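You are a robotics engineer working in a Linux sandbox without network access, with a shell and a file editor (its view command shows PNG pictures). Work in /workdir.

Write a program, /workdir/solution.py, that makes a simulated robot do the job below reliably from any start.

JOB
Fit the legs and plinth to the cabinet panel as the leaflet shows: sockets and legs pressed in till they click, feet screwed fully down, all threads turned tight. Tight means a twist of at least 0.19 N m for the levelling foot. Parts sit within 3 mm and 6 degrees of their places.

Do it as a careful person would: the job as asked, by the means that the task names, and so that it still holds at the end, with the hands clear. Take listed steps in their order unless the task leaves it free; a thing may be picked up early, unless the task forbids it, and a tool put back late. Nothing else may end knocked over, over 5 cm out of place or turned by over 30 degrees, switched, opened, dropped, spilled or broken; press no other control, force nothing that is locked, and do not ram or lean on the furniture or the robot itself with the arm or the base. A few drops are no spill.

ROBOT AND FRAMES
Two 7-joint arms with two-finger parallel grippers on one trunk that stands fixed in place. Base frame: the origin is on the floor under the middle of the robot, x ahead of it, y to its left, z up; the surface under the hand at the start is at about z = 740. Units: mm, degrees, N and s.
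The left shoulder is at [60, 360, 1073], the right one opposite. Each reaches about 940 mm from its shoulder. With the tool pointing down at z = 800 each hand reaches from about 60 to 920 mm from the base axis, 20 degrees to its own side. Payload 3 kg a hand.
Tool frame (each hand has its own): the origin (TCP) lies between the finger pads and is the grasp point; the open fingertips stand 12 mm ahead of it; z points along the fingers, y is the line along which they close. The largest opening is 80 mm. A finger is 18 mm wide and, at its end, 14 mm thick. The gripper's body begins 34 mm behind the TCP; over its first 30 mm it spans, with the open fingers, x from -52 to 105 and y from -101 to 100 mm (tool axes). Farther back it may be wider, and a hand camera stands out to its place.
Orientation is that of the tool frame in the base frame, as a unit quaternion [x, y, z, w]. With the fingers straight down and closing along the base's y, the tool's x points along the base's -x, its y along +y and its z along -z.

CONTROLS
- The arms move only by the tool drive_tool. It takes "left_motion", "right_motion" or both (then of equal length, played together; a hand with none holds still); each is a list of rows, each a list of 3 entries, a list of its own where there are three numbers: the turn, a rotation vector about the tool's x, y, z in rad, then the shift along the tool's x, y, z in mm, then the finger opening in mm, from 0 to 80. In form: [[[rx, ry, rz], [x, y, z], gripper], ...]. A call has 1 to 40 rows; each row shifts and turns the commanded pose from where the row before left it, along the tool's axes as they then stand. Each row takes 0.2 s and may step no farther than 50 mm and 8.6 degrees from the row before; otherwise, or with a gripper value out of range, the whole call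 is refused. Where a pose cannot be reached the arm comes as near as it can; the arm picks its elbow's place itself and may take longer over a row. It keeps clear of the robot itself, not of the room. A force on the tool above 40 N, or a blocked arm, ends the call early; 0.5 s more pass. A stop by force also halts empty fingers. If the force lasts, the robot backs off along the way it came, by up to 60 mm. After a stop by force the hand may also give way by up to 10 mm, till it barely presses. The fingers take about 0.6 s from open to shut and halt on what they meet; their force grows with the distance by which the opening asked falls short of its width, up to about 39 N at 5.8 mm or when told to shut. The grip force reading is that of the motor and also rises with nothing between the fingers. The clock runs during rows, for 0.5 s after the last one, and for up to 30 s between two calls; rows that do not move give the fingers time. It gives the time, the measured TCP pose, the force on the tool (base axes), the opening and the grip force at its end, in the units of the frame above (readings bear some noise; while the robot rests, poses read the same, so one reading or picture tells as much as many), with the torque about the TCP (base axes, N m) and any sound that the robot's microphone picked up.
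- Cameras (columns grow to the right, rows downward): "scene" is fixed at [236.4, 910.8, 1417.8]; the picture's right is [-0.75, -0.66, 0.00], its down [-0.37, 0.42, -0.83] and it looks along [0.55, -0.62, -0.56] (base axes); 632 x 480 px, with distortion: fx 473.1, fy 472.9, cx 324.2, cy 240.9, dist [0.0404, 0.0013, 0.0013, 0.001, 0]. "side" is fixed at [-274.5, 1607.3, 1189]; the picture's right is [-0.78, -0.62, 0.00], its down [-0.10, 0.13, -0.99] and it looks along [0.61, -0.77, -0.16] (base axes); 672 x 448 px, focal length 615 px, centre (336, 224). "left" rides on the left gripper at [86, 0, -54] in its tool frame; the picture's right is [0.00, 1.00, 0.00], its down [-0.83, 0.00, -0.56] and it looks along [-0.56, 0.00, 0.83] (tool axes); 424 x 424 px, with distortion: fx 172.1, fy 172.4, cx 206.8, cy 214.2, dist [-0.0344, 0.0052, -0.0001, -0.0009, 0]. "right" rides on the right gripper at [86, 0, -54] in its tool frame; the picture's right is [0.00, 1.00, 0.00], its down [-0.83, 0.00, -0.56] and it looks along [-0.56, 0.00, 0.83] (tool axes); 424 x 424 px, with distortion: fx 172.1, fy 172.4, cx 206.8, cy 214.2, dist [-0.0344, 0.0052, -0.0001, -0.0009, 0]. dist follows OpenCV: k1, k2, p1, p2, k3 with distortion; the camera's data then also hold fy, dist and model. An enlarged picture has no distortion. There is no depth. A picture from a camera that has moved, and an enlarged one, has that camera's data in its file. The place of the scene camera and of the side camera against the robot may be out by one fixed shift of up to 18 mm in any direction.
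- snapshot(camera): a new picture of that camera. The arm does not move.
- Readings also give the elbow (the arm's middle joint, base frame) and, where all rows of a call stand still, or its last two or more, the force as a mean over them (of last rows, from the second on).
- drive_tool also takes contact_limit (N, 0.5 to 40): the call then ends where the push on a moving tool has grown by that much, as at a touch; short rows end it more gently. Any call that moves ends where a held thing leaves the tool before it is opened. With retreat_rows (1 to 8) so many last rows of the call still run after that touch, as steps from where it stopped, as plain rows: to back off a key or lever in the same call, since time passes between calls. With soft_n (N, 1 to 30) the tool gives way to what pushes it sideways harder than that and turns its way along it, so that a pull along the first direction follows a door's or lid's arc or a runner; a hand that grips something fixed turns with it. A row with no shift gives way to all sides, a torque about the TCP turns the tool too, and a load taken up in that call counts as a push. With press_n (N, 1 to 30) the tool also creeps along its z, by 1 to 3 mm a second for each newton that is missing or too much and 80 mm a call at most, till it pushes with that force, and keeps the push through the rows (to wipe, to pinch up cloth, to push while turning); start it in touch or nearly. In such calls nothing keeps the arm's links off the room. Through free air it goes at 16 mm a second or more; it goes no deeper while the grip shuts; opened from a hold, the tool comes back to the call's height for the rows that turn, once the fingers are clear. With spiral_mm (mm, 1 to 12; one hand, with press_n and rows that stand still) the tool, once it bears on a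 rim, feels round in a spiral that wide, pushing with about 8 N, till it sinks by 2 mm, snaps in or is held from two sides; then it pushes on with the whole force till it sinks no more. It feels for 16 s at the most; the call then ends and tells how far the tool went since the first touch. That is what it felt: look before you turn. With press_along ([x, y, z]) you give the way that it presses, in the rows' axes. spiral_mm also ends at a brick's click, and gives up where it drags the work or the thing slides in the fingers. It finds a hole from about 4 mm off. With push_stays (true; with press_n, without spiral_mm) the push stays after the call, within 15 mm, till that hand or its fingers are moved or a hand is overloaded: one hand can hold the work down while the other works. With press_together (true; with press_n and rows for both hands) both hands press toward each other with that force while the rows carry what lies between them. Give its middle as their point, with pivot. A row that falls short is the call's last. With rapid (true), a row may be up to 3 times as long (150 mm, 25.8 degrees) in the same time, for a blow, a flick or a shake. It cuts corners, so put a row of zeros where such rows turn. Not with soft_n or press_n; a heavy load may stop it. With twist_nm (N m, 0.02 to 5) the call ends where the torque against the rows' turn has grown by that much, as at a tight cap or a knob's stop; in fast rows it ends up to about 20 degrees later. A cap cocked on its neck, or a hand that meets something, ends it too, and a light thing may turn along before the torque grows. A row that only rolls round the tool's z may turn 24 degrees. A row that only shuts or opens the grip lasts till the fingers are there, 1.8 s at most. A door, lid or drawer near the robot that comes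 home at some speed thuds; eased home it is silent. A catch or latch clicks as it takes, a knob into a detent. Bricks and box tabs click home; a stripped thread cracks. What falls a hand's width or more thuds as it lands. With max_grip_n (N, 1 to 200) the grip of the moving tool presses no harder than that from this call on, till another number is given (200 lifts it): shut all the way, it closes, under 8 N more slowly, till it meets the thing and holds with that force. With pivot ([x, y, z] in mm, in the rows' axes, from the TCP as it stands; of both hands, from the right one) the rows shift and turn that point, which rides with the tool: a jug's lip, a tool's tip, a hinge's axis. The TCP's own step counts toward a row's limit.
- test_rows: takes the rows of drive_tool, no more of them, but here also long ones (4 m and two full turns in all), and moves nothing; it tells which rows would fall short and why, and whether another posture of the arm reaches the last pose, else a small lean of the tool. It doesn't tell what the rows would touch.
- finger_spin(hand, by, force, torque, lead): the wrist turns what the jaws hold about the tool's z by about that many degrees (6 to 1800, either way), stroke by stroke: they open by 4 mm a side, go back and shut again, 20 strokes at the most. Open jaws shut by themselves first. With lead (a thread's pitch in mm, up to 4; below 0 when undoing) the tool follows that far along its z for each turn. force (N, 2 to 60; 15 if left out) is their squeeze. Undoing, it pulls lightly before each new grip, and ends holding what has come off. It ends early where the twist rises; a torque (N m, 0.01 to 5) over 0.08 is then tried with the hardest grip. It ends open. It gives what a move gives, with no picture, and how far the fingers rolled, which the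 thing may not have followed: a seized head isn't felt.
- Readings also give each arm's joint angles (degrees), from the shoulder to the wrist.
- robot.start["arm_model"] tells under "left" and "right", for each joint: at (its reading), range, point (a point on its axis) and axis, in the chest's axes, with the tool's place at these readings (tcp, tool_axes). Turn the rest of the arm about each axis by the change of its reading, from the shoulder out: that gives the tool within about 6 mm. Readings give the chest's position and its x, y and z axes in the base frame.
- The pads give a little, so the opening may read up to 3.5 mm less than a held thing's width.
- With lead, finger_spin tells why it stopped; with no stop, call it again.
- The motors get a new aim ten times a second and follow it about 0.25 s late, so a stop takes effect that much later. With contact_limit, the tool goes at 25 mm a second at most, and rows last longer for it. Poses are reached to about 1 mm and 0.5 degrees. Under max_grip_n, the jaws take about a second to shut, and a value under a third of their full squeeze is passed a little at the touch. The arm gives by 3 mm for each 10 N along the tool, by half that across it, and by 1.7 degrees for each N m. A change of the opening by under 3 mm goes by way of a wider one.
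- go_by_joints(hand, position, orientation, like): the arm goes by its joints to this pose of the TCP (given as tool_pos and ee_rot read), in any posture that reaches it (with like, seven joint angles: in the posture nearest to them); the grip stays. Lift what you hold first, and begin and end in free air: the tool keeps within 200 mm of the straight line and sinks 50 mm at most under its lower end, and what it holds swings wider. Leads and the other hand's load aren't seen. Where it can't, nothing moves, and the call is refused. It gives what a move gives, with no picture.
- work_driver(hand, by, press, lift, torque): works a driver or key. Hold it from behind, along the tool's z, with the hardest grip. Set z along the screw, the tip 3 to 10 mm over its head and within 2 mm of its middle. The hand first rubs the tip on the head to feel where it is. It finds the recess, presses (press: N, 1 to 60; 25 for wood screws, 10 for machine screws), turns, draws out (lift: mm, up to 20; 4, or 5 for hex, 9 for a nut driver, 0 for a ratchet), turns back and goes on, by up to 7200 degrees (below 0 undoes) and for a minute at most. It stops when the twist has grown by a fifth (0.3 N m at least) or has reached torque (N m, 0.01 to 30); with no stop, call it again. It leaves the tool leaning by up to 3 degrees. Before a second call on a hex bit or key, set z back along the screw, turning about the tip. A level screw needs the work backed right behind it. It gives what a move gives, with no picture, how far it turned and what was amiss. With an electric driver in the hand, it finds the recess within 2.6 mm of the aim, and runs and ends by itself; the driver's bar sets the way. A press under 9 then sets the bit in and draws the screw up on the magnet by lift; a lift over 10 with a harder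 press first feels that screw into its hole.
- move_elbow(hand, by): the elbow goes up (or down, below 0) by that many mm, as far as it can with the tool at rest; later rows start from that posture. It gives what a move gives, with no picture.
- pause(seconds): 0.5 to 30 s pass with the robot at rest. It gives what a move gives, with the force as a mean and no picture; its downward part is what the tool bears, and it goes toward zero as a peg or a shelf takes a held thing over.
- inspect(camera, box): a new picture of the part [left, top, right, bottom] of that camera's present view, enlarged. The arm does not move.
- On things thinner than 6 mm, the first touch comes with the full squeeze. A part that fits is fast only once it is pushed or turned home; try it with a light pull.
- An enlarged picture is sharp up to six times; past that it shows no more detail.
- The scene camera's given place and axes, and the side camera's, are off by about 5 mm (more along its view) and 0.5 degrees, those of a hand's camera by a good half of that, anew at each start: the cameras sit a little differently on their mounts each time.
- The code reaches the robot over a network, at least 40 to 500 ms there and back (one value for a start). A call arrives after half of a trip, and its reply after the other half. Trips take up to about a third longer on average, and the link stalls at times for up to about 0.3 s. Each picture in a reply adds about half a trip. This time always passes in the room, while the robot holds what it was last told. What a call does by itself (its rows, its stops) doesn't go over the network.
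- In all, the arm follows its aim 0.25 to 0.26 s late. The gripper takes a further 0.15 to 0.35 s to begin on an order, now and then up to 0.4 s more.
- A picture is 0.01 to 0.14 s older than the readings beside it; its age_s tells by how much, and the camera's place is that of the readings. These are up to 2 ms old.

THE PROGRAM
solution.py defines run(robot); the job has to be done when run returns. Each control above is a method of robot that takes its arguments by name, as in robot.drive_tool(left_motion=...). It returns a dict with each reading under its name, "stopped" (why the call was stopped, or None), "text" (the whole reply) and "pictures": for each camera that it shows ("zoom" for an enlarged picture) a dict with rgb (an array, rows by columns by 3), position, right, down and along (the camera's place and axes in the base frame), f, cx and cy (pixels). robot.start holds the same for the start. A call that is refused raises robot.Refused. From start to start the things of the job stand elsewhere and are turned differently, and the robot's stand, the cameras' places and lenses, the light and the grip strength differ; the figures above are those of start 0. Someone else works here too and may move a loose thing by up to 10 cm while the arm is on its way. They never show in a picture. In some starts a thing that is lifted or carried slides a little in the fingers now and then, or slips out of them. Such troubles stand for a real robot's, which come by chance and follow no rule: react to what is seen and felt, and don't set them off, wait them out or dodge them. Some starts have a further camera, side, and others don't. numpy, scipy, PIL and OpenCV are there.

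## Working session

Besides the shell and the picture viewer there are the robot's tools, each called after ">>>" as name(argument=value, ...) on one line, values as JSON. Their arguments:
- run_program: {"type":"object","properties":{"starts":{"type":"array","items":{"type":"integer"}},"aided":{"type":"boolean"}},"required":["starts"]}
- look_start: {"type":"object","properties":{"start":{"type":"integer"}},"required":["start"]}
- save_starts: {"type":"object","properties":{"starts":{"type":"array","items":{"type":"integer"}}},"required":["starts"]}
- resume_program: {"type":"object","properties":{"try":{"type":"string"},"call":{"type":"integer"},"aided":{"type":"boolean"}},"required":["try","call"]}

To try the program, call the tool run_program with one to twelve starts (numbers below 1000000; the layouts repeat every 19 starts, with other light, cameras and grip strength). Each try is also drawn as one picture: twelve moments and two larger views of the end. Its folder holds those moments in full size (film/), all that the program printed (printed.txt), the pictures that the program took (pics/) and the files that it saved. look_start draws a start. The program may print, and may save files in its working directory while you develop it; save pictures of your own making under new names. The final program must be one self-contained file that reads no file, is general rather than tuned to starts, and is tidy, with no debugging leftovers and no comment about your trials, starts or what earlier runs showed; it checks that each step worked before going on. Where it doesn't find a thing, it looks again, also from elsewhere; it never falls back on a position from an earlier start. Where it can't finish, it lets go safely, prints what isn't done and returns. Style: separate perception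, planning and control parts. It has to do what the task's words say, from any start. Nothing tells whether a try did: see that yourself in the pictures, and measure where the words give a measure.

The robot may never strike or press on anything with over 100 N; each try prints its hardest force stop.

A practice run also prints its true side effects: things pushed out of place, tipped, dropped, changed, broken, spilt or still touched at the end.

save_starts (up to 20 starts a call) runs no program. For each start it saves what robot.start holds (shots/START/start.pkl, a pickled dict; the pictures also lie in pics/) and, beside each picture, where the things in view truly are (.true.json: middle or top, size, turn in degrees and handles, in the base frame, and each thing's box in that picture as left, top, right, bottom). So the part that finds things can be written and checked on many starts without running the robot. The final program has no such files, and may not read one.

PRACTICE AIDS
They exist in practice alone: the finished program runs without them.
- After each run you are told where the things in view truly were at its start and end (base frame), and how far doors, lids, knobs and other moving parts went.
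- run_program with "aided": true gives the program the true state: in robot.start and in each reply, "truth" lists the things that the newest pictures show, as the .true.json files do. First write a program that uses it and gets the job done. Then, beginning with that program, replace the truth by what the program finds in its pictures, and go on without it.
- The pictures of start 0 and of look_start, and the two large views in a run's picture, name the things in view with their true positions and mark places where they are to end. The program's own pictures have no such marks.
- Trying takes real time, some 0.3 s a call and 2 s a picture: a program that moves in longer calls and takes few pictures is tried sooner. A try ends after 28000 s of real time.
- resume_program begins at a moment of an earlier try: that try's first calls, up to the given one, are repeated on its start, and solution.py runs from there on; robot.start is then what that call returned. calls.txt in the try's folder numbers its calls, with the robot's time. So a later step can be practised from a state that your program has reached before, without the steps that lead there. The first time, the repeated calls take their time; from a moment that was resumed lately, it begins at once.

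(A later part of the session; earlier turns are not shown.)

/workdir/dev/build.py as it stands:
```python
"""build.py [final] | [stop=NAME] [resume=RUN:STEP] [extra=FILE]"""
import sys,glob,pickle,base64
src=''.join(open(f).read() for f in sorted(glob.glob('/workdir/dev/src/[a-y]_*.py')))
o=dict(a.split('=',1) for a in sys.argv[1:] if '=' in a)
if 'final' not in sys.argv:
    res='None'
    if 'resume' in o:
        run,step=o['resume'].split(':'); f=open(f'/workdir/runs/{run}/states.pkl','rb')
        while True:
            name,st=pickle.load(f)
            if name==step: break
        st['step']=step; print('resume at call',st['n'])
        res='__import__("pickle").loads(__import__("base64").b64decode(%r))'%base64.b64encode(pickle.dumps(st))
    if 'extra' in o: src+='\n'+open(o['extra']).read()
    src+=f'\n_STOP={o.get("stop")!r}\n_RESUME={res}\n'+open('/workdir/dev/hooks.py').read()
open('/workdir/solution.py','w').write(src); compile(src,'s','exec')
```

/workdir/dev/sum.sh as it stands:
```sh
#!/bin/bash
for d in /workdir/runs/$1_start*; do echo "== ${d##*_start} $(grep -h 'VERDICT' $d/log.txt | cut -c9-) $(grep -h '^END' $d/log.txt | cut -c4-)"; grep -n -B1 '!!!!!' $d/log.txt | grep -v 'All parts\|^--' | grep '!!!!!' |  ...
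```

```bash
cd /workdir && python dev/build.py final && cp solution.py dev/final_v1.py; dev/sum.sh 031 | grep "=="; grep -B12 -A2 "did not get through" runs/031_start130/log.txt | cut -c1-190; echo; grep -B8 -A1 "met something on" runs/031_start132/log.txt | cut -c1-190
```

```text
== 130 socket:4 1.2 tube:4 1.4 clip:2 0.8 foot:4 1.5 cabinet_plinth:1 1.8 clip yaws [0, 1]  call 551 clock 1665.0 cpu 169
== 131 socket:4 1.2 tube:4 1.1 clip:2 0.6 foot:4 1.9 cabinet_plinth:1 1.7 clip yaws [-3, -3]  call 545 clock 1780.0 cpu 195
== 132 socket:4 1.4 tube:4 1.4 clip:2 2.2 foot:4 2.3 cabinet_plinth:1 3.0 clip yaws [3, 2]  call 524 clock 1539.4 cpu 182
== 133 socket:4 1.1 tube:4 1.1 clip:2 0.8 foot:4 1.0 cabinet_plinth:1 0.6 clip yaws [0, -1]  call 504 clock 1632.5 cpu 165
== 134 socket:4 1.3 tube:4 1.3 clip:2 1.2 foot:4 1.5 cabinet_plinth:1 1.4 clip yaws [-2, -2]  call 701 clock 2180.6 cpu 254
== 135 socket:4 1.8 tube:4 1.8 clip:2 1.4 foot:4 1.9 cabinet_plinth:1 0.4 clip yaws [0, 0]  call 524 clock 1530.0 cpu 181
== 136 socket:4 1.0 tube:4 0.9 clip:2 0.9 foot:4 1.0 cabinet_plinth:1 1.0 clip yaws [0, 0]  call 604 clock 1822.1 cpu 255
== 137 socket:4 0.3 tube:4 1.0 clip:2 1.0 foot:4 1.1 cabinet_plinth:1 1.4 clip yaws [0, 0]  call 467 clock 1556.1 cpu 151
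== 138 socket:4 1.4 tube:4 2.1 clip:2 2.2 foot:4 2.2 cabinet_plinth:1 0.2 clip yaws [-1, -1]  call 570 clock 1666.4 cpu 190
== 139 socket:4 0.9 tube:4 0.9 clip:2 1.4 foot:4 1.1 cabinet_plinth:1 1.1 clip yaws [0, 0]  call 530 clock 1661.1 cpu 219
== 140 socket:4 1.0 tube:4 0.9 clip:2 1.2 foot:4 1.1 cabinet_plinth:1 1.3 clip yaws [0, 0]  call 497 clock 1672.5 cpu 187
== 141 socket:4 1.0 tube:4 1.0 clip:2 1.0 foot:4 1.1 cabinet_plinth:1 1.0 clip yaws [0, 0]  call 503 clock 1516.0 cpu 156
 139 l n3 [587.8 274.5 791.4] y-1 l0.8 e[-0.3 -0.2  2.1] a0.3 F[-0.3 -2.6  3.8] w33.4 j[-27,33,33,-35] 
 140 l n3 [587.8 274.2 788.9] y-1 l0.8 e[ 0.  -0.   2.1] a0.4 F[-3.5 -0.9  6.9] w33.4 j[-27,33,33,-35] 
 141 l n3 [587.3 274.1 786.9] y-1 l0.8 e[ 0.3 -0.2  3.4] a0.2 F[-1.3 -0.8  7.4] w33.4 j[-27,33,33,-35] 
 142 l n3 [587.2 274.  785. ] y-1 l0.8 e[0.4 0.2 4.6] a0.2 F[-2.4 -0.7 10.9] w33.4 j[-27,33,32,-35] 
 143 l n3 [586.9 273.9 784. ] y-1 l0.8 e[0.7 0.2 5.1] a0.2 F[-2.2  2.4 12.5] w33.4 j[-26,33,32,-36] 
 144 l n3 [586.6 274.2 781.5] y-1 l0.8 e[ 0.6 -0.1  7.1] a0.2 F[-1.8  0.4 14.8] w33.4 j[-26,33,32,-36] 
 145 l n3 [586.4 274.3 779. ] y-1 l0.8 e[ 0.8 -0.3  8.5] a0.2 F[-3.1  0.9 18.9] w33.4 j[-26,33,32,-36] 
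 146 l n3 [586.  274.4 776.5] y-1 l0.8 e[ 1.4 -0.5  7.9] a0.3 F[-3.1 -0.7 20.2] w33.4 j[-26,34,31,-36] row 3 (left hand): the force on the tool passed its limit at 40 N (the heard: snap
 147 l n2 [587.4 273.9 784.4] y-1 l0.8 e[1.1 0.2 5.4] a0.4 F[ 0.2  0.7 -6.8] w33.4 j[-26,33,32,-35] 
 148 l n2 [587.4 273.9 784.4] y-1 l0.8 e[1.3 0.2 5.8] a0.4 F[ 0.1  0.1 -1.9] w56.4 j[-26,33,32,-35] 
 149 l n3 [587.4 274.3 812.4] y-1 l0.8 e[ 1.5 -0.7  8.1] a0.3 F[0.8 0.6 1. ] w56.4 j[-29,29,36,-31] 
 150 l n2 [588.3 273.9 814.2] y-1 l0.0 e[1.4 0.3 8.3] a0.3 F[-0.2  0.6  0. ] w56.4 j[-28,28,35,-32] 
!!!!! socket 2: the left arm did not get through
 151 l n9 [589.7 274.2 942.5] y-1 l0.3 e[-1.2 -1.7 -1.2] a0.0 F[0.5 0.8 0.3] w56.4 j[-37,12,47,-13] 
 152 l n8 [ 658.2  192.6 1033.9] y-0 l0.0 e[ 1.5 -2.  -3.3] a0.2 F[-0.1 -0.4  0.4] w56.4 j[-29,22,50,-19] 

 306 r n5 [574.7 -35.2 806.4] y-44 l23.1 e[-0.8  0.7  0.5] a0.2 F[ 0.5 -0.7  0.1] w60.3 j[58,36,-23,-20] 
   PICK left clip [590. -50. 749.] final
 307 r n19 [ 690. -480. 1040.] y-0 l0.0 e[-0.8 -0.2  1.4] a0.3 F[-0.1 -0.1 -0.2] w60.3 j[21,21,-36,14] 
 308 l n33 [589.7 -50.3 805.8] y176 l0.0 e[ 0.3 -0.3  1.9] a0.3 F[0.  0.  0.6] w60.0 j[12,46,28,-30] 
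 309   locate clip [589.09 -50.15 757.78] d[-0.63  0.14  0.  ] yaw162.6 dang13.4 tilt0.0 q0.32 est-true [-9.55 10.24 -0.22] yaw -23.4 truetilt 0
 310 l n3 [589.1 -50.2 785.8] y163 l0.0 e[ 0.7 -0.5  1.4] a0.1 F[-1.3  0.4  0.5] w60.0 j[11,49,30,-33] 
 311 l n3 [589.1 -50.2 774.8] y163 l0.0 e[ 0.6 -0.4  1.1] a0.0 F[-0.7  1.5 -0.1] w60.0 j[12,51,29,-34] 
 312 l n4 [589.1 -50.2 757.8] y163 l0.0 e[ 0.1 -1.1 12.6] a0.2 F[ 0.7 -0.6 -0.2] w60.0 j[12,51,29,-34] 6 row 3 (left hand): CONTACT
!!!!! clip 4: the fingers met something on their way to the clip
 313 l n9 [589.4 -50.3 890.4] y163 l0.0 e[ 0.1 -0.9 -0.2] a0.1 F[-0.5 -0.8 -0.2] w60.0 j[7,39,36,-28] 
```

```bash
cd /workdir && sed -n '/===== socket 4/,/===== leg 3/p' runs/031_start134/log.txt | grep -E "locate|!!!|TUMB|STRAY|PICK|RELAY|snap|CONTACT" | cut -c1-190
```

```text
   PICK left socket [860. 430. 768.] final
 177   locate socket [862.29 430.39 788.06] d[2.29 0.39 0.  ] yaw90.6 dang0.6 tilt0.0 q0.65 est-true [-0.71  0.39  0.56] yaw 0.6 truetilt 0
 183   locate_held socket [862.39 429.72 808.24] d[-0.73  0.44 -0.32] yaw90.6 dang0.6 tilt0.9 q0.69 est-true [-0.31  0.75 -0.26] yaw 0.6 truetilt 1
 185   locate_held socket [584.47 133.89 864.09] d[ 0.07 -1.31 -5.17] yaw-1.1 dang0.5 tilt0.4 q0.43 est-true [-7.63 -1.21  6.59] yaw -0.1 truetilt 0
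 186   locate hole pair [585.27 135.2  758.06] d[0.02 1.4  0.  ] yaw179.2 dang0.0 tilt0.0 q0.96 
 191 l n10 [586.1 136.5 789.8] y-1 l0.5 e[ 0.7 -0.5 17.3] a0.4 F[0.1 0.4 0.4] w32.7 j[-14,36,35,-37] 7 row 4 (left hand): CONTACT
 196 l n10 [587.4 136.5 789.8] y-1 l0.5 e[ 1.2 -0.  17.2] a0.4 F[-0.3  0.2  1. ] w32.7 j[-13,36,35,-36] 7 row 3 (left hand): CONTACT
 201 l n10 [584.8 136.5 789.8] y-1 l0.5 e[ 0.5  0.3 16.9] a0.4 F[-0.5  0.  -0.1] w32.7 j[-13,35,35,-36] 7 row 4 (left hand): CONTACT
 206 l n10 [586.1 137.8 789.8] y-1 l0.5 e[-0.8 -0.  16.9] a0.3 F[ 0.1 -0.6 -0.3] w32.7 j[-13,35,34,-36] 7 row 4 (left hand): CONTACT
 212 l n10 [586.1 135.2 789.8] y-1 l0.5 e[-0.7 -0.3 16.9] a0.3 F[-0.7 -0.5  0.1] w32.7 j[-12,35,34,-36] 7 row 3 (left hand): CONTACT
!!!!! socket 4: the socket did not go in
 220   locate panel [691.43 192.91 758.06] d[ 0.3  -2.81  0.  ] yaw179.1 dang0.1 tilt0.0 q0.71 est-true [-0.57 -2.09  0.06] yaw 0.1 truetilt 0
 239   locate_held socket [586.67 132.59 870.27] d[-0.63  0.37  0.79] yaw-1.0 dang0.5 tilt0.4 q0.41 est-true [-2.23  7.51  6.77] yaw 0.0 truetilt 1
 240   locate hole pair [585.24 134.24 758.06] d[-0.19  1.61  0.  ] yaw179.1 dang0.0 tilt0.0 q0.94 
 245 l n10 [587.2 133.1 789. ] y-91 l0.4 e[ 0.7 -0.1 17.4] a0.4 F[ 0.7 -0.1  1. ] w32.7 j[-23,42,46,-48] 7 row 4 (left hand): CONTACT
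 250 l n10 [588.5 133.1 789. ] y-91 l0.4 e[-0.5  0.3 17.2] a0.5 F[-1.6  0.4  1.2] w32.7 j[-23,42,46,-47] 7 row 3 (left hand): CONTACT
 255 l n10 [585.9 133.1 789. ] y-91 l0.4 e[ 1.5 -0.7 17.3] a0.3 F[-0.7 -0.3 -0.9] w32.7 j[-22,41,45,-48] 7 row 3 (left hand): CONTACT
 262 l n10 [587.2 134.4 789. ] y-91 l0.4 e[-0.9 -1.1 17.3] a0.2 F[0.  0.  2.3] w32.7 j[-22,41,45,-47] 7 row 3 (left hand): CONTACT
 267 l n10 [587.2 131.8 789. ] y-91 l0.4 e[ 0.   0.3 17.1] a0.3 F[ 0.3 -0.2  0.8] w32.7 j[-22,41,45,-47] 7 row 3 (left hand): CONTACT
!!!!! socket 4: the socket did not go in
 274   locate panel [690.86 193.87 758.06] d[-0.37 -0.66  0.  ] yaw179.1 dang0.0 tilt0.0 q0.69 est-true [-1.14 -1.13  0.06] yaw 0.1 truetilt 0
 279 l n20 [692.  788.9 774.8] y-89 l0.4 e[ 0.1 -1.7 16.8] a0.4 F[ 1.  -0.3  0.5] w32.7 j[-55,66,34,-38] 3 row 10 (left hand): CONTACT
   PICK left socket [690. 788. 761.] final
 298   locate socket [683.75 795.7  781.06] d[-6.44  7.25  0.  ] yaw92.9 dang2.6 tilt0.0 q0.02 est-true [-71.25  27.7    0.56] yaw -5.1 truetilt 25
!!!!! socket 4: the socket is not where it was expected
 301   locate panel [690.65 193.88 758.06] d[-0.21  0.    0.  ] yaw179.0 dang0.0 tilt0.0 q0.66 est-true [-1.35 -1.12  0.06] yaw 0.0 truetilt 0
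   STRAYS socket [749. 751. 760.] [794. 883. 760.]
   TUMBLED socket [754.2  768.72 760.65] tilt 25.6 q 0.62 est-true [-0.8   0.72  0.65] yaw 0.3 truetilt 25
   PICK left socket [754. 769. 761.] final
 324   locate socket [745.3  767.05 779.14] d[-0.15 -0.33  0.  ] yaw98.0 dang0.3 tilt25.6 q0.63 est-true [-0.95  0.36  0.65] yaw 0.0 truetilt 25
 330   locate_held socket [743.34 767.47 797.82] d[-0.73  0.26 -0.53] yaw98.3 dang0.9 tilt25.2 q0.72 est-true [-1.    0.59  0.27] yaw 0.3 truetilt 25
 333   locate_held socket [580.88 135.4  868.68] d[-0.07  0.58 -0.48] yaw-0.2 dang1.0 tilt0.2 q0.68 est-true [-0.17  0.42  0.18] yaw 0.8 truetilt 0
 334   locate hole pair [585.26 135.44 758.06] d[0.65 1.76 0.  ] yaw179.0 dang0.0 tilt0.0 q0.96 
 339 l n10 [585.7 134.8 784.6] y-2 l0.5 e[ 0.1 -0.2  7.3] a0.4 F[-0.6  0.1  0.3] w33.1 j[4,33,18,-21] 7 row 9 (left hand): CONTACT
 345 l n3 [584.5 135.8 776.9] y-2 l0.5 e[ 1.4 -1.1  7.5] a0.2 F[-0.5  2.9 16.4] w33.1 j[4,34,18,-21]  heard: snap
 351 l n28 [585.5 135.3 781.7] y-1 l0.0 e[ 0.1 -0.1 18.6] a0.2 F[-1.3  0.5  1.7] w11.6 j[3,32,19,-20] 25 row 22 (left hand): CONTACT
```

```bash
cd /workdir; wc -l dev/src/*.py; cat dev/src/a_base.py
```

```text
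   278 dev/src/a_base.py
   520 dev/src/b_perc.py
   553 dev/src/c_plan.py
   143 dev/src/d_ctrl.py
   677 dev/src/e_job.py
  2171 total
"""Fit sockets, legs, clips, levelling feet and the plinth to the cabinet panel.

Lengths are in mm, angles in degrees, forces in N; places are in the robot's base frame.
"""
import functools
import itertools
from dataclasses import dataclass

import cv2
import numpy as np
from scipy import optimize, special
from scipy.spatial.transform import Rotation

UP = np.array([0.0, 0.0, 1.0])


class Failure(Exception):
    """A step that could not be done."""


# ======================================================================================
# Geometry
# ======================================================================================

def wrap(angle, period=360.0):
    return (angle + period / 2) % period - period / 2


def heading(yaw):
    return np.array([np.cos(np.radians(yaw)), np.sin(np.radians(yaw)), 0.0])


def bearing(vector):
    return float(np.degrees(np.arctan2(vector[1], vector[0])))


def turn(vector):
    """Rotation matrix of a rotation vector given in degrees."""
    return Rotation.from_rotvec(np.asarray(vector, float), degrees=True).as_matrix()


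def swing(start, end):
    """The least rotation vector, in degrees, that takes one direction into the other."""
    axis = np.cross(start, end)
    size = np.linalg.norm(axis)
    return axis / max(size, 1e-9) * np.degrees(np.arctan2(size, np.dot(start, end)))


def apart(a, b):
    """Horizontal distance of two points."""
    return float(np.hypot(a[0] - b[0], a[1] - b[1]))


class Pose:
    """A rigid frame: origin p, axes in the columns of R."""

    def __init__(self, p=(0, 0, 0), R=None):
        self.p = np.array(p, float)
        self.R = np.eye(3) if R is None else np.array(R, float)

    @staticmethod
    def level(p, yaw=0.0):
        return Pose(p, turn(UP * yaw))

    def __mul__(self, other):
        return Pose(self(other.p), self.R @ other.R)

    def __call__(self, points):
        return np.asarray(points, float) @ self.R.T + self.p

    def inverse(self):
        return Pose(-self.R.T @ self.p, self.R.T)

    def shifted(self, shift):
        return Pose(self.p + shift, self.R)

    def raised(self, height):
        return self.shifted(UP * height)

    def turned(self, vector):
        return Pose(self.p, turn(vector) @ self.R)

    def angle_to(self, other):
        return float(np.degrees(Rotation.from_matrix(self.R.T @ other.R).magnitude()))

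    @property
    def yaw(self):
        return bearing(self.R[:, 0])

    @property
    def tilt(self):
        return float(np.degrees(np.arccos(np.clip(self.R[2, 2], -1, 1))))


class Box:
    def __init__(self, low, high):
        self.low, self.high = np.array(low, float), np.array(high, float)

    def shifted(self, shift):
        return Box(self.low + shift, self.high + shift)

    def distance(self, points):
        gap = np.maximum(self.low - points, points - self.high)
        return np.linalg.norm(np.maximum(gap, 0), axis=-1) + np.minimum(gap.max(-1), 0)

    def hides(self, points, eye):
        way = eye - points
        way = np.where(abs(way) < 1e-9, 1e-9, way)
        a, b = (self.low + 0.1 - points) / way, (self.high - 0.1 - points) / way
        return np.maximum(np.minimum(a, b).max(1), 0) < np.minimum(np.maximum(a, b).min(1), 1)

    def edges(self, eye):
        corners = list(itertools.product(*zip(self.low, self.high)))
        return [np.array([a, b]) for a, b in itertools.combinations(corners, 2)
                if np.count_nonzero(np.subtract(a, b)) == 1]

    def surface(self, step):
        axes = [np.linspace(a, b, int(np.ceil((b - a) / step)) + 1) for a, b in zip(self.low, self.high)]
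        points = np.stack(np.meshgrid(*axes), -1).reshape(-1, 3)
        return points[self.distance(points) > -1e-6]


class Cylinder:
    def __init__(self, radius, bottom, top, xy=(0, 0)):
        self.radius, self.bottom, self.top = radius, bottom, top
        self.centre = np.array([*xy, 0], float)

    def shifted(self, shift):
        return Cylinder(self.radius, self.bottom + shift[2], self.top + shift[2], (self.centre + shift)[:2])

    def distance(self, points):
        q = points - self.centre
        gap = np.stack([np.hypot(q[..., 0], q[..., 1]) - self.radius,
                        np.maximum(self.bottom - q[..., 2], q[..., 2] - self.top)], -1)
        return np.linalg.norm(np.maximum(gap, 0), axis=-1) + np.minimum(gap.max(-1), 0)

    def hides(self, points, eye):
        q, way = points - self.centre, eye - points
        a = (way[:, :2] ** 2).sum(1) + 1e-9
        b = (q[:, :2] * way[:, :2]).sum(1)
        root = b * b - a * ((q[:, :2] ** 2).sum(1) - (self.radius - 0.2) ** 2)
        half = np.sqrt(np.maximum(root, 0))
        rise = np.where(abs(way[:, 2]) < 1e-9, 1e-9, way[:, 2])
        low, high = (self.bottom + 0.1 - q[:, 2]) / rise, (self.top - 0.1 - q[:, 2]) / rise
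        enter = np.maximum(np.maximum((-b - half) / a, np.minimum(low, high)), 0)
        leave = np.minimum(np.minimum((-b + half) / a, np.maximum(low, high)), 1)
        return (root > 0) & (enter < leave)

    def edges(self, eye):
        lines = [circle(self.radius, z) + self.centre for z in (self.bottom, self.top)]
        way = eye - self.centre
        if np.hypot(way[0], way[1]) > self.radius * 1.3:
            spread = np.degrees(np.arccos(self.radius / np.hypot(way[0], way[1])))
            for side in (-1, 1):
                flank = self.centre + self.radius * heading(bearing(way) + side * spread)
                lines.append(np.array([flank + UP * self.bottom, flank + UP * self.top]))
        return lines

    def surface(self, step):
        heights = np.linspace(self.bottom, self.top, int(np.ceil((self.top - self.bottom) / step)) + 1)
        count = int(np.ceil(2 * np.pi * self.radius / step)) + 3
        return np.vstack([circle(self.radius, z, count) for z in heights]) + self.centre


def circle(radius, z, count=48):
    angles = np.linspace(0, 2 * np.pi, count + 1)
    return np.stack([radius * np.cos(angles), radius * np.sin(angles), np.full(count + 1, float(z))], 1)


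def rectangle(x, y, z):
    return np.array([[-x, -y, z], [x, -y, z], [x, y, z], [-x, y, z], [-x, -y, z]], float)


def block(x, y, bottom, top):
    return Box((-x, -y, bottom), (x, y, top))


class Shape:
    """A part as solids and further edge lines, with the origin in the middle of its top.

    Pegs are out of sight while the part is in a rack, in the hand or in its place; whole includes them.
    """

    def __init__(self, name, solids, lines=(), period=0.0, pegs=()):
        self.name, self.solids, self.lines, self.period = name, solids, list(lines), period
        self.whole = Shape(name, solids + pegs, lines, period) if pegs else self
        self.points = np.vstack([solid.surface(15) for solid in solids] + self.lines)
        self.radius = float(np.hypot(self.points[:, 0], self.points[:, 1]).max())

    def distance(self, points):
        return np.min([solid.distance(points) for solid in self.solids], 0)

    def hides(self, points, eye):
        hidden = np.zeros(len(points), bool)
        for solid in self.solids:
            hidden |= solid.hides(points, eye)
        return hidden

    def surface(self, step):
        return np.vstack([solid.surface(step) for solid in self.solids])

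    def outline(self, eye, step):
        """Points and directions along the edges that can be seen from eye."""
        points, tangents = [], []
        for line in self.lines + [edge for solid in self.solids for edge in solid.edges(eye)]:
            pieces = np.diff(line, axis=0)
            lengths = np.linalg.norm(pieces, axis=1)
            ends = np.cumsum(lengths)
            count = max(1, int(ends[-1] / step))
            along = (np.arange(count) + 0.5) * ends[-1] / count
            piece = np.searchsorted(ends, along)
            direction = pieces[piece] / lengths[piece, None]
            points.append(line[piece + 1] - direction * (ends[piece] - along)[:, None])
            tangents.append(direction)
        points, tangents = np.vstack(points), np.vstack(tangents)
        seen = ~self.hides(points, eye)
        return points[seen], tangents[seen]


# ======================================================================================
# The kit
# ======================================================================================

TABLE = 740.0
PANEL_THICKNESS = 18.0
PEG_SPACING = 16.0
STATIONS = np.array([[-105.0, -80, 0], [105, -80, 0], [-105, 62, 0], [105, 62, 0]])
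HOLES = np.array([station + [side * PEG_SPACING, 0, 0] for station in STATIONS for side in (-1, 1)])

PANEL = Shape("panel", [block(150, 120, -PANEL_THICKNESS, 0)], period=360)
HOLE = Shape("hole", [], [circle(5.05, 0)])
HOLE_PAIR = Shape("hole pair", [], [circle(5.25, 0) + [side * PEG_SPACING, 0, 0] for side in (-1, 1)], period=180)
SOCKET = Shape("socket", [block(17, 17, -25, 0), block(26.5, 26.5, -29.5, -25.2)], [rectangle(12.8, 12.8, 0)],
               period=90, pegs=[Cylinder(4.8, -41, -29.5, (side * PEG_SPACING, 0)) for side in (-1, 1)])
LEG_PEG = Shape("peg", [block(11, 11, -123, -103)])
LEG = Shape("leg", [Cylinder(10.8, -30, -3), Cylinder(16, -103, -30.5)], [circle(8.3, 0)], pegs=LEG_PEG.solids)
CLIP = Shape("clip", [Cylinder(20.3, -18, 0), Box((20, -1.8, -18), (34.6, 1.8, 0)),
                      Box((34.6, -9.5, -18), (36.5, 9.5, 0))], [circle(17.2, 0)], period=360)
CLIP_RING = Shape("ring", CLIP.solids[:1], CLIP.lines)
FOOT = Shape("foot", [Cylinder(26.3, -10.5, 0), Cylinder(15.5, -44, -10.5)])
BRACKETS = [Box((x - 12.2, 6, -114), (x + 12.2, 12, -89)) for x in (-105, 105)]
PLINTH = Shape("plinth", [block(150, 6, -140, 0)] + BRACKETS, period=360)
PLINTH_OFFSET = 105.0
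CLIP_REACH = 36.5
KIT = {SOCKET: 4, LEG: 4, CLIP: 2, FOOT: 4, PLINTH: 1}


@dataclass(frozen=True)
class Spec:
    """How a part is handled.

    Heights (lying: as it is laid out; seated: over the panel) are those of its top. The grasp that fits it is
    depth below the top, where it is width wide; pinches are other (depth, width) by which it can be moved.
    rests: (tilt at which it lies on the table, least and greatest tilt from which it comes to lie so).
    """
    length: float
    lying: float
    seated: float
    depth: float
    width: float
    opening: float
    hover: float
    pinches: tuple = ()
    rests: tuple = ((0, 0, 1),)


SPECS = {
    SOCKET: Spec(length=41, lying=48, seated=30.2, depth=4, width=33, opening=56, hover=70,
                 pinches=((7, 33), (27.3, 53)), rests=((0, 0, 4), (25, 4, 40), (112, 88, 125), (180, 170, 180))),
    LEG: Spec(length=123, lying=128, seated=133, depth=14, width=21, opening=44, hover=75,
              pinches=((45, 32), (66, 32), (90, 32)), rests=((0, 0, 1), (90, 85, 95))),
    CLIP: Spec(length=18, lying=18, seated=48, depth=0, width=40.5, opening=60, hover=50,
               pinches=((9, 40.5),), rests=((0, 0, 30), (90, 88, 92))),
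    FOOT: Spec(length=44, lying=44, seated=149.5, depth=6, width=53, opening=74, hover=50,
               pinches=((6, 53), (30, 31)), rests=((0, 0, 10), (72, 55, 100), (180, 170, 180))),
    PLINTH: Spec(length=140, lying=146, seated=140, depth=16, width=11.5, opening=50, hover=30),
}
```

```bash
cd /workdir; cat dev/src/d_ctrl.py
```

```text
# ======================================================================================
# Control
# ======================================================================================

class Blocked(Failure):
    """The arm met something, or fell short, where it should have moved freely."""


class Slipped(Failure):
    """The load has left the fingers."""


class Arm:
    """One arm. Rows are steps from the commanded pose, so that pose (aim) is tracked here."""

    def __init__(self, robot, side):
        self.robot, self.side = robot, side
        self.reach = Reach(robot.start, side)
        self.mount = Pose()
        self.load = self.grasp = None
        self.heard = ""
        self.read(robot.start)
        self.aim, self.opening = self.pose, 80.0
        self.lens = self.look()
        self.lens_place = self.pose.inverse() * self.lens.given

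    def read(self, reply):
        value = lambda name: reply[f"{self.side}_{name}"]
        self.pose = Pose(value("tool_pos"), Rotation.from_quat(value("ee_rot")).as_matrix())
        self.force = np.array(reply.get(f"{self.side}_mean force", value("force")), float)
        self.width, self.joints = value("width"), np.array(value("joint angles"), float)
        self.heard += " ".join(line for line in reply["text"].split("\n") if line.startswith("heard"))
        return reply["stopped"]

    def look(self, points=None):
        """A picture of the hand's camera; with points, one enlarged to show them."""
        if points is None:
            picture = self.call("snapshot", camera=self.side)["pictures"][self.side]
        else:
            pixels = self.lens.project(points, self.pose * self.lens_place * self.mount)
            size = self.lens.light.shape[0]
            span = np.clip(np.ptp(pixels, axis=0).max() + 12, 72, size)
            corner = np.clip((pixels.min(0) + pixels.max(0) - span) / 2, 0, size - span)
            box = [int(round(edge)) for edge in (*corner, *(corner + span))]
            picture = self.call("inspect", camera=self.side, box=box)["pictures"]["zoom"]
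        return View(picture, self.pose, self.width, self.mount)

    def call(self, control, **arguments):
        try:
            return getattr(self.robot, control)(**arguments)
        except self.robot.Refused as refusal:
            raise Blocked(f"{control} was refused: {refusal}") from refusal

    def drive(self, poses, **limits):
        """Play one row for each pose; gives the reason of a stop, or None."""
        for first in range(0, len(poses), 40):
            rows, last = [], self.aim
            for pose in poses[first:first + 40]:
                step = last.inverse() * pose
                rows.append([Rotation.from_matrix(step.R).as_rotvec().tolist(), step.p.tolist(), float(self.opening)])
                last = pose
            stopped = self.read(self.call("drive_tool", **{f"{self.side}_motion": rows}, **limits))
            self.aim = last
            if self.load and self.width < self.grasp.width - 8:
                name, self.aim, self.load = self.load.shape.name, self.pose, None
                raise Slipped(f"the {name} slipped out of the fingers")
            if stopped:
                return stopped
        return None

    def move(self, *waypoints, step=40.0, rest=1, **limits):
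        """Go through the waypoints without meeting anything."""
        poses, last = [], self.aim
        tolerance = 8 + 0.015 * np.linalg.norm(waypoints[-1].p - last.p)
        for waypoint in waypoints:
            if np.linalg.norm(waypoint.p - last.p) > 0.01 or waypoint.angle_to(last) > 0.01:
                poses += self.reach.between(last, waypoint, step, 8.0) + [waypoint] * rest
            last = waypoint
        stopped = self.drive(poses or [last], **limits)
        if stopped or np.linalg.norm(self.pose.p - last.p) > tolerance or self.pose.angle_to(last) > 3:
            self.aim = self.pose
            raise Blocked(f"the {self.side} arm did not get through")

    @property
    def wound_up(self):
        """Whether the shoulder or the forearm has rolled so far that it may soon meet its stop."""
        return abs(self.joints[[0, 2, 4]]).max() > 105

    def unwind(self):
        self.read(self.call("go_by_joints", hand=self.side, position=self.aim.p.tolist(),
                            orientation=Rotation.from_matrix(self.aim.R).as_quat().tolist(),
                            like=[float(angle) for angle in self.reach.easy_posture(self.aim)]))
        self.aim = self.pose

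    def settle(self, goal, gain):
        self.move(goal, step=10)
        self.trim(gain)

    def trim(self, gain):
        """Draw the tracked aim toward the measured pose."""
        off = Rotation.from_matrix(self.pose.R @ self.aim.R.T).as_rotvec(degrees=True)
        self.aim = self.aim.shifted((self.pose.p - self.aim.p) * gain).turned(off * gain)

    def home_in(self, goal, tolerance):
        for _ in range(3):
            self.settle(goal, 0.6)
            if np.linalg.norm(self.pose.p - goal.p) < tolerance:
                return

    def close_in(self, goal, heights):
        for height, gain in zip(heights, (0.5, 0.5, 0.35, 0.25)):
            self.settle(goal.raised(height), gain)

    def feel(self, goal, limit, step=1.5):
        """Go straight toward goal till something pushes back by limit; gives the way that is left."""
        start = self.aim
        way = goal.p - start.p
        if self.drive(self.reach.between(start, goal, step, 2.0), contact_limit=limit):
            self.aim = Pose(start.p + way * ((self.pose.p - start.p) @ way) / (way @ way), goal.R)
        return float((goal.p - self.pose.p) @ way / np.linalg.norm(way))

    def grip(self, opening):
        self.opening = opening
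        self.drive([self.aim] * 2)

    def press(self, force):
        """Push down step by step, yielding sideways, till the push reaches force or something clicks."""
        floor = self.pose.p[2] - 12 - force / 1.5
        while "snap" not in self.heard and self.force[2] < force and self.aim.p[2] > floor:
            step = np.clip((force + 2 - self.force[2]) / 3, 1.0, 2.5)
            self.drive([self.aim.shifted(self.force * [0.12, 0.12, 0] - UP * step)] * 3)

    def relax(self):
        self.move(Pose(self.pose.p, self.aim.R))

    def screw(self, angle, torque, lead):
        """Turn what the fingers hold; gives whether the twist rose to torque."""
        reply = self.call("finger_spin", hand=self.side, by=angle, force=20, torque=torque, lead=lead)
        self.read(reply)
        self.aim, self.opening, self.load = self.pose, min(80.0, self.width), None
        return "rose to the torque" in reply["text"]
```

```bash
cd /workdir; sed -n 1,430p dev/src/e_job.py
```

```text
# ======================================================================================
# The job
# ======================================================================================

PARKING = {"left": (600, 700, 1040), "right": (690, -480, 1040)}
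LOOKOUTS = {"left": [(660, 520, 1020), (760, 380, 1020), (680, 200, 1020)],
            "right": [(660, -20, 1020), (740, -120, 1020), (620, -130, 1020)]}
LOOKOUT_CHANGES = [((0, 0, 0), 0), ((20, 70, -30), 40), ((20, -70, -30), -40)]
CALIBRATION_VIEWS = {"left": [(70, 230, -15), (0, 200, 15), (-80, 210, 0), (-160, 210, 0)],
                     "right": [(20, 210, 0), (85, 200, 15), (150, 210, 0)]}
SEARCH_AREA = (540, -300), (1000, 780)
STRAY_AREA = (530, -500), (965, 900)
PLINTH_STATIONS, LEG_ORDER = (2, 3), (2, 0, 3, 1)
NUDGES = [(np.zeros(3), 0)] + [(heading(angle) * 1.3, 0) for angle in (0, 180, 90, 270)]
TWISTS = [(np.zeros(3), angle) for angle in (4, -4, 8, -8)]
THREAD_PITCH, FOOT_TORQUE = 3.0, 0.28
PAD_TWIST = 2.0
ATTEMPTS = 6


class Missing(Failure):
    """A part is not where it was last seen."""


class Job:
    def __init__(self, robot):
        self.arms = self.left, self.right = Arm(robot, "left"), Arm(robot, "right")
        self.reaches = [arm.reach for arm in self.arms]
        self.bench = Bench()
        self.lookout_changes = itertools.cycle(LOOKOUT_CHANGES)

    # ---- getting about

    def route(self, arm, goal):
        return plan_route(arm.reach, arm.aim, goal, arm.width, arm.load, self.bench.obstacles(), self.bench.table)

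    def carry(self, arm, goal):
        """Take a load slowly to goal; if it brushes against something, see how it hangs and go on."""
        for _ in range(3):
            try:
                return arm.move(*self.route(arm, goal), step=32, rest=0, contact_limit=4)
            except Blocked:
                self.rise(arm, 25)
                self.watch_load(arm)
        raise Blocked(f"the {arm.load.shape.name} keeps meeting something")

    def go(self, arm, goal):
        if arm.load:
            self.carry(arm, goal)
        else:
            arm.move(*self.route(arm, goal), step=45)
        arm.trim(0.5)

    def park(self, arm):
        if apart(arm.aim.p, PARKING[arm.side]) > 20:
            self.go(arm, tool_pose(PARKING[arm.side], *((0,) if arm.load is None else attitude(arm.aim))))

    def travel(self, arm, goal):
        self.park(self.right if arm is self.left else self.left)
        if arm.wound_up and not arm.load:
            self.park(arm)
            arm.unwind()
        self.go(arm, goal)

    def rise(self, arm, height):
        arm.move(arm.reach.pulled_in(arm.aim.raised(height)), step=15)

    def release(self, arm, opening, height):
        """Open the fingers and draw them back along the tool."""
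        arm.load = None
        arm.grip(opening)
        arm.move(arm.aim.shifted(-arm.aim.R[:, 2] * height), step=15)

    # ---- looking

    def look(self, arm, points=None, things=()):
        """A view that knows of the load and these things as standing in the way."""
        view = arm.look(points)
        view.screens += [(thing.shape, thing.pose) for thing in things if thing.shape in SPECS]
        if arm.load:
            view.screens.append((arm.load.shape, arm.pose * arm.load.pose))
        return view

    def close_up(self, arm, shape, pose):
        others = [thing for thing in self.bench.obstacles()
                  if thing.shape is not shape or np.linalg.norm(thing.pose.p - pose.p) > 20]
        return self.look(arm, np.vstack([pose(shape.points) + shift for shift in circle(8, 0, 4)]), others)

    def tour(self, arm, poses, points=None, things=()):
        views = []
        for pose in poses:
            self.travel(arm, pose)
            views.append(self.look(arm, points, things))
        return views

    def look_around(self, arm, change, things=()):
        shift, yaw = change
        if not arm.load:
            arm.opening = 80.0
        return self.tour(arm, [tool_pose(np.add(place, shift), yaw) for place in LOOKOUTS[arm.side]], None, things)

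    def touch_panel(self):
        """Take the panel's height by touch."""
        arm, panel = self.left, self.bench.panel
        tool = tool_pose(panel.p + UP * FINGERTIP, 0)
        arm.opening = 0.0
        self.travel(arm, tool.raised(40))
        arm.move(tool.raised(12))
        if arm.feel(tool.raised(-12), 5) < 2:
            raise Failure("the panel is not under the fingers")
        self.bench.panel = panel.raised(arm.pose.p[2] - tool.p[2])
        self.rise(arm, 20)
        arm.opening = 80.0

    def calibrate_camera(self, arm, panel_doubt):
        views = self.tour(arm, [viewpoint(arm.reach, self.bench.panel.p, *view) for view in CALIBRATION_VIEWS[arm.side]])
        panel = find_panel(views[-1:], self.bench.panel.p - 300, self.bench.panel.p + 300, self.bench.panel.p[2])
        if panel is None or apart(panel.p, self.bench.panel.p) < 15:
            panel = self.bench.panel
        for reach in (14, 3):
            sightings = sight_holes(panel, views, reach)
            if len(sightings) < 12:
                raise Failure("the panel's holes do not show clearly")
            mount, panel, error = calibrate(panel, sightings, panel_doubt)
            for view in views:
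                view.camera = view.given * mount
        if error > 0.6:
            raise Failure("the views of the panel do not agree")
        arm.mount, self.bench.panel = mount, panel

    def survey(self):
        """Find the panel, check both cameras against its holes, and find the parts as they are laid out."""
        self.bench, change = Bench(), next(self.lookout_changes)
        bench, left_views = self.bench, self.look_around(self.left, change)
        bench.panel = find_panel(left_views, *SEARCH_AREA, TABLE + PANEL_THICKNESS)
        if bench.panel is None:
            raise Failure("the panel is not in sight")
        self.touch_panel()
        self.calibrate_camera(self.left, 20)
        self.calibrate_camera(self.right, 0.2)
        for view in left_views:
            view.camera = view.given * self.left.mount
        right_views = self.look_around(self.right, change)
        tops = {shape: bench.table + SPECS[shape].lying for shape in SIGNATURES}
        found = [Thing(shape, pose) for shape, pose in find_parts(tops, left_views + right_views, *SEARCH_AREA)
                 if not bench.on_panel(pose.p)]
        things = [Thing(PLINTH, self.seek_plinth(right_views))]
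        for shape in SIGNATURES:
            alike = [thing for thing in found if thing.shape is shape][:KIT[shape]]
            if len(alike) < KIT[shape] and shape in (SOCKET, LEG):
                raise Failure(f"a {shape.name} is not in sight")
            things += alike
        bench.racks = racks_under(things, bench.table)
        for thing in things:
            bench.add(thing.shape, thing.pose)
        if self.lacking():
            self.take_stock()

    def seek_plinth(self, views):
        pose = find_plinth(views, (580, -440), (900, 0), self.bench.table + SPECS[PLINTH].lying)
        if pose is None:
            raise Failure("the plinth is not in sight")
        return refine(PLINTH, pose, views, (5, 5, 5, 0, 0, 2), (6, 4, 3, 2))[0]

    def lacking(self):
        return self.bench.lacking([arm.load for arm in self.arms if arm.load])

    def take_stock(self):
        """Look round, forget the parts that have left their places, and find those that have fallen or been moved."""
        bench, change = self.bench, next(self.lookout_changes)
        views = [view for arm in self.arms for view in self.look_around(arm, change, bench.fixtures())]
        bench.loose = [thing for thing in bench.loose
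                       if thing.shape is PLINTH or is_there(thing.shape, thing.pose, views) is not False]
        for view in views:
            view.screens += [(thing.shape, thing.pose) for thing in bench.loose]
        for shape in self.lacking():
            if shape is PLINTH:
                bench.add(PLINTH, self.seek_plinth(views))
            elif any(self.examine(shape, place) for place in strays(shape, views, *STRAY_AREA, bench.panel)):
                for view in views:
                    view.screens.append((shape, bench.loose[-1].pose))
            elif not self.seek_on_legs(shape):
                raise Failure(f"a {shape.name} is not in sight")

    def seek_on_legs(self, shape):
        """See whether a clip or a foot has fallen onto a leg."""
        bench, arm = self.bench, self.left
        for station in {CLIP: PLINTH_STATIONS, FOOT: LEG_ORDER}.get(shape, ()):
            if (LEG, station) in bench.fitted and (shape, station) not in bench.fitted:
                seat = bench.seat(shape, station)
                self.travel(arm, viewpoint(arm.reach, seat.p, bench.seat(CLIP, station).yaw + 180, 210, 10))
                view = self.close_up(arm, shape, seat)
                heights = np.outer(np.arange(0, 22 if shape is FOOT else 2, 1.0), UP)
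                if search(shape, seat, [view], (grid(1.5, 0.5)[:, None] + heights).reshape(-1, 3), (0,), 1.0)[1] > 0.35:
                    bench.mark_fitted(shape, station)
                    return True
        return False

    def examine(self, shape, place):
        """Look at a place from three sides; if such a part lies there, note how."""
        bench, length = self.bench, SPECS[shape].length
        arm = min(self.arms, key=lambda arm: apart(place, arm.reach.shoulder))
        outward, radius = bearing(place - arm.reach.shoulder), 40 + length / 2
        space = place + np.vstack([circle(radius, -20, 8), circle(0.7 * radius, 35, 8), UP * length])
        if not arm.load:
            arm.opening = 80.0
        poses = [viewpoint(arm.reach, place, outward + side, 220, 22) for side in (-80, 0, 80)]
        pose, quality = Tumbled(shape, self.tour(arm, poses, space, bench.obstacles()), bench.floor).find(place)
        if quality < 0.28 or any(thing.distance(Thing(shape, pose).middle) < 0 for thing in bench.loose):
            return False
        bench.add(shape, pose)
        return True

    def find_panel_again(self, reach, spin):
        bench = self.bench
        views = self.tour(self.left, [viewpoint(self.left.reach, bench.panel.p, 0, 330)])
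        pose, quality = locate(bench.assembly_shape(), bench.panel, views, reach, spin)
        if quality < 0.3:
            raise Failure("the panel is not where it was left")
        bench.panel = pose

    def sight(self, arm, shape, guess, spin=0.0, reach=7.0):
        pose, quality = locate(shape, guess, [self.close_up(arm, shape, guess)], reach, spin)
        if quality < 0.3:
            raise Missing(f"the {shape.name} is not where it was expected")
        return pose

    def sight_load(self, arm):
        """The load's place in the fingers, or None if it does not show."""
        load = arm.load
        guess = arm.pose * load.pose
        pose, quality = locate_held(load.shape, guess, arm.look(guess(load.shape.whole.points * 1.1)))
        return arm.pose.inverse() * pose if quality > 0.3 else None

    def watch_load(self, arm):
        """Note it if the load has moved in the fingers; gives how far."""
        place = self.sight_load(arm) or arm.load.pose
        shift = np.linalg.norm(place.p - arm.load.pose.p)
        if shift > 4 or place.angle_to(arm.load.pose) > 4:
            arm.load.pose = place
        return shift

    def check_load(self, arm):
        place = self.sight_load(arm)
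        if place is None:
            raise Failure(f"the {arm.load.shape.name} does not show in the fingers")
        arm.load.pose = place

    # ---- loose parts

    def final_grasp(self, arm, thing):
        return plan_grasp(arm.reach, thing, self.bench.obstacles(thing), self.bench.table)

    def close_on(self, arm, grasp):
        """Bring the fingers round a part and shut them; gives the tool's pose at that moment."""
        name = grasp.thing.shape.name
        arm.move(grasp.back(28), step=20)
        arm.home_in(grasp.back(17), 1.8)
        if arm.feel(grasp.tool, 6, step=5) > 3.5:
            raise Missing(f"the fingers met something on their way to the {name}")
        tool = arm.pose
        arm.grip(0)
        if abs(arm.width - grasp.width) > 3.5:
            raise Missing(f"the fingers did not close on the {name}")
        return tool

    def pick(self, arm, grasp):
        thing = grasp.thing
        arm.opening = grasp.opening
        self.travel(arm, grasp.back(48))
        try:
            seen = self.sight(arm, thing.shape, thing.pose, {CLIP: 12, SOCKET: 4, PLINTH: 2}.get(thing.shape, 0))
            if thing.shape is PLINTH:
                seen = seen * Pose(((seen.inverse() * thing.pose).p[0], 0, 0))
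            grasp = grasp.moved(seen)
            tool = self.close_on(arm, grasp)
        except Missing:
            self.bench.loose.remove(thing)
            raise
        self.bench.loose.remove(thing)
        arm.grasp, arm.load = grasp, Grasp(grasp.thing, tool).load
        self.rise(arm, 20)
        if grasp.final and self.watch_load(arm) > 8:
            arm.feel(grasp.tool, 3)
            self.bench.loose.append(grasp.thing)
            self.release(arm, grasp.opening, 30)
            self.pick(arm, grasp)

    def set_down(self, arm, pose):
        """Lower the load till it touches at this pose and let go; if it is not upright, see how it comes to lie."""
        load, tool = arm.load, pose * arm.load.pose.inverse()
        self.travel(arm, tool.raised(28))
        arm.close_in(tool, (25, 22))
        if arm.feel(tool.raised(-7), 3) < 1:
            raise Failure(f"there is nothing under the {load.shape.name}")
        rest = arm.pose * load.pose
        rest = Thing(load.shape, rest.raised(pose.p[2] - rest.p[2]))
        if pose.tilt < 1:
            self.bench.add(rest.shape, rest.pose)
        self.release(arm, arm.grasp.opening, arm.grasp.overhang + 40)
        if pose.tilt >= 1 and not self.examine(rest.shape, rest.middle):
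            raise Missing(f"the {rest.shape.name} is not where it was put")

    def put_back(self, arm):
        """Set a load down, on a free spot if it can stand there, else where it came from."""
        if not arm.load:
            return
        if arm.load.shape is PLINTH:
            spot = self.bench.plinth_spot()
        else:
            spot = arm.grasp.final and plan_spot(arm.reach, arm.grasp, self.reaches, self.bench, ())
        self.set_down(arm, spot or arm.grasp.thing.pose)

    def empty_hands(self):
        for arm in self.arms:
            self.put_back(arm)

    def plinth(self):
        return next(thing for thing in self.bench.loose if thing.shape is PLINTH)

    def pick_plinth(self):
        grasp = self.final_grasp(self.right, self.plinth())
        if grasp is None:
            raise Failure("there is no room to grasp the plinth")
        self.pick(self.right, grasp)

    def move_plinth_aside(self):
        """Stand the plinth beyond everything else, unless it is there already; gives whether it was moved."""
        if apart(self.plinth().pose.p, self.bench.plinth_spot().p) < 40:
            return False
        self.pick_plinth()
        self.put_back(self.right)
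        return True

    def relay(self, thing, reserved=()):
        """Move a part, and right it, toward where the left hand can take it; gives whether there was a way."""
        plan = plan_relay(self.reaches, thing, self.bench, reserved)
        if plan:
            reach, grasp, pose = plan
            arm = self.arms[self.reaches.index(reach)]
            self.pick(arm, grasp)
            self.set_down(arm, pose)
        return bool(plan)

    def make_room(self, thing, reserved=()):
        """Move something that keeps the hands from this part; gives whether anything was moved."""
        keep_out = Thing(Shape("space", [Cylinder(130, -200, 200)]), Pose(thing.middle))
        for other in in_the_way(self.reaches, thing, self.bench) or ():
            if self.move_plinth_aside() if other.shape is PLINTH else self.relay(other, [*reserved, keep_out]):
                return True
        return self.move_plinth_aside()

    def clear_away(self, thing, reserved=()):
        while not self.relay(thing, reserved):
            if not self.make_room(thing, reserved):
                raise Failure(f"a {thing.shape.name} cannot be moved out of the way")

    def work_toward(self, shape):
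        """Take such a part in the left hand or do one thing that helps to; those that have fallen come first."""
        things = sorted((thing for thing in self.bench.loose if thing.shape is shape),
                        key=lambda thing: apart(thing.pose.p, self.left.reach.shoulder))
        fallen = [thing for thing in things if thing.pose.tilt > 1 or self.bench.on_panel(thing.middle)]
        for group in (fallen, [thing for thing in things if thing not in fallen]):
            grasp = next(filter(None, (self.final_grasp(self.left, thing) for thing in group)), None)
            if grasp:
                return self.pick(self.left, grasp)
            if any(self.relay(thing) for thing in group):
                return None
        if not any(self.make_room(thing) for thing in things):
            raise Failure(f"no {shape.name} can be brought within reach")

    def fetch(self, shape):
        """Have a part of this shape in the left hand, grasped so that it can be fitted."""
        for arm in self.arms:
            if arm.load and not (arm.load.shape is shape and arm.grasp.final):
                self.put_back(arm)
        for _ in range(10):
            if self.left.load:
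                return
            self.work_toward(shape)
        raise Failure(f"no {shape.name} could be fetched")

    # ---- fitting

    def sight_station(self, base, station):
        """Look at the holes or the part at this station and correct the panel's place by it."""
        bench = self.bench
        guess = bench.panel * Pose(STATIONS[station]) if base is HOLE_PAIR else bench.seat(base, station)
        bench.panel = bench.panel.shifted(self.sight(self.left, base, guess).p - guess.p)

    def line_up(self, shape, station, base, drop):
        """Hold the load above its base on the panel, look at both, and give the tool pose that seats it."""
        arm, bench = self.left, self.bench
        seat = bench.seat(shape, station)
        tool = tool_for(arm.reach, seat, arm.load)
        if tool is None:
            raise Failure(f"the place of the {shape.name} is out of reach")
        turned = seat.inverse() * tool * arm.load.pose
        self.travel(arm, arm.reach.pulled_in(tool.raised(drop + SPECS[shape].hover)))
        self.check_load(arm)
        self.sight_station(base, station)
        return bench.seat(shape, station) * turned * arm.load.pose.inverse()

    def enter(self, tool, drop, slack):
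        """Lower the load the last drop mm, to within slack of tool, feeling about if it lands on the rim.

        A socket that will not go in is taken to have its pegs the other way round.
        """
        arm = self.left
        arm.close_in(tool, (drop + 22, drop + 12, drop + 6))
        arm.heard = ""
        for shift, twist in NUDGES + TWISTS * (arm.load.shape is LEG):
            nudged = tool.shifted(shift).turned(UP * twist)
            arm.settle(nudged.raised(drop + 3), 0.25)
            if arm.feel(nudged, 7) > slack:
                arm.press(11)
            if arm.pose.p[2] - tool.p[2] < slack:
                return
            arm.move(Pose(arm.pose.p + UP * 4, arm.aim.R))
        self.rise(arm, drop + 20)
        if arm.load.shape is SOCKET:
            arm.load.pose = arm.load.pose * Pose.level((0, 0, 0), 90)
        raise Failure(f"the {arm.load.shape.name} did not go in")

    def click_in(self, shape, station, base, drop):
        """Push a part in; gives whether it clicked at its proper depth."""
        arm, bench = self.left, self.bench
        self.fetch(shape)
        tool = self.line_up(shape, station, base, drop)
        self.enter(tool, drop, 8.5)
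```

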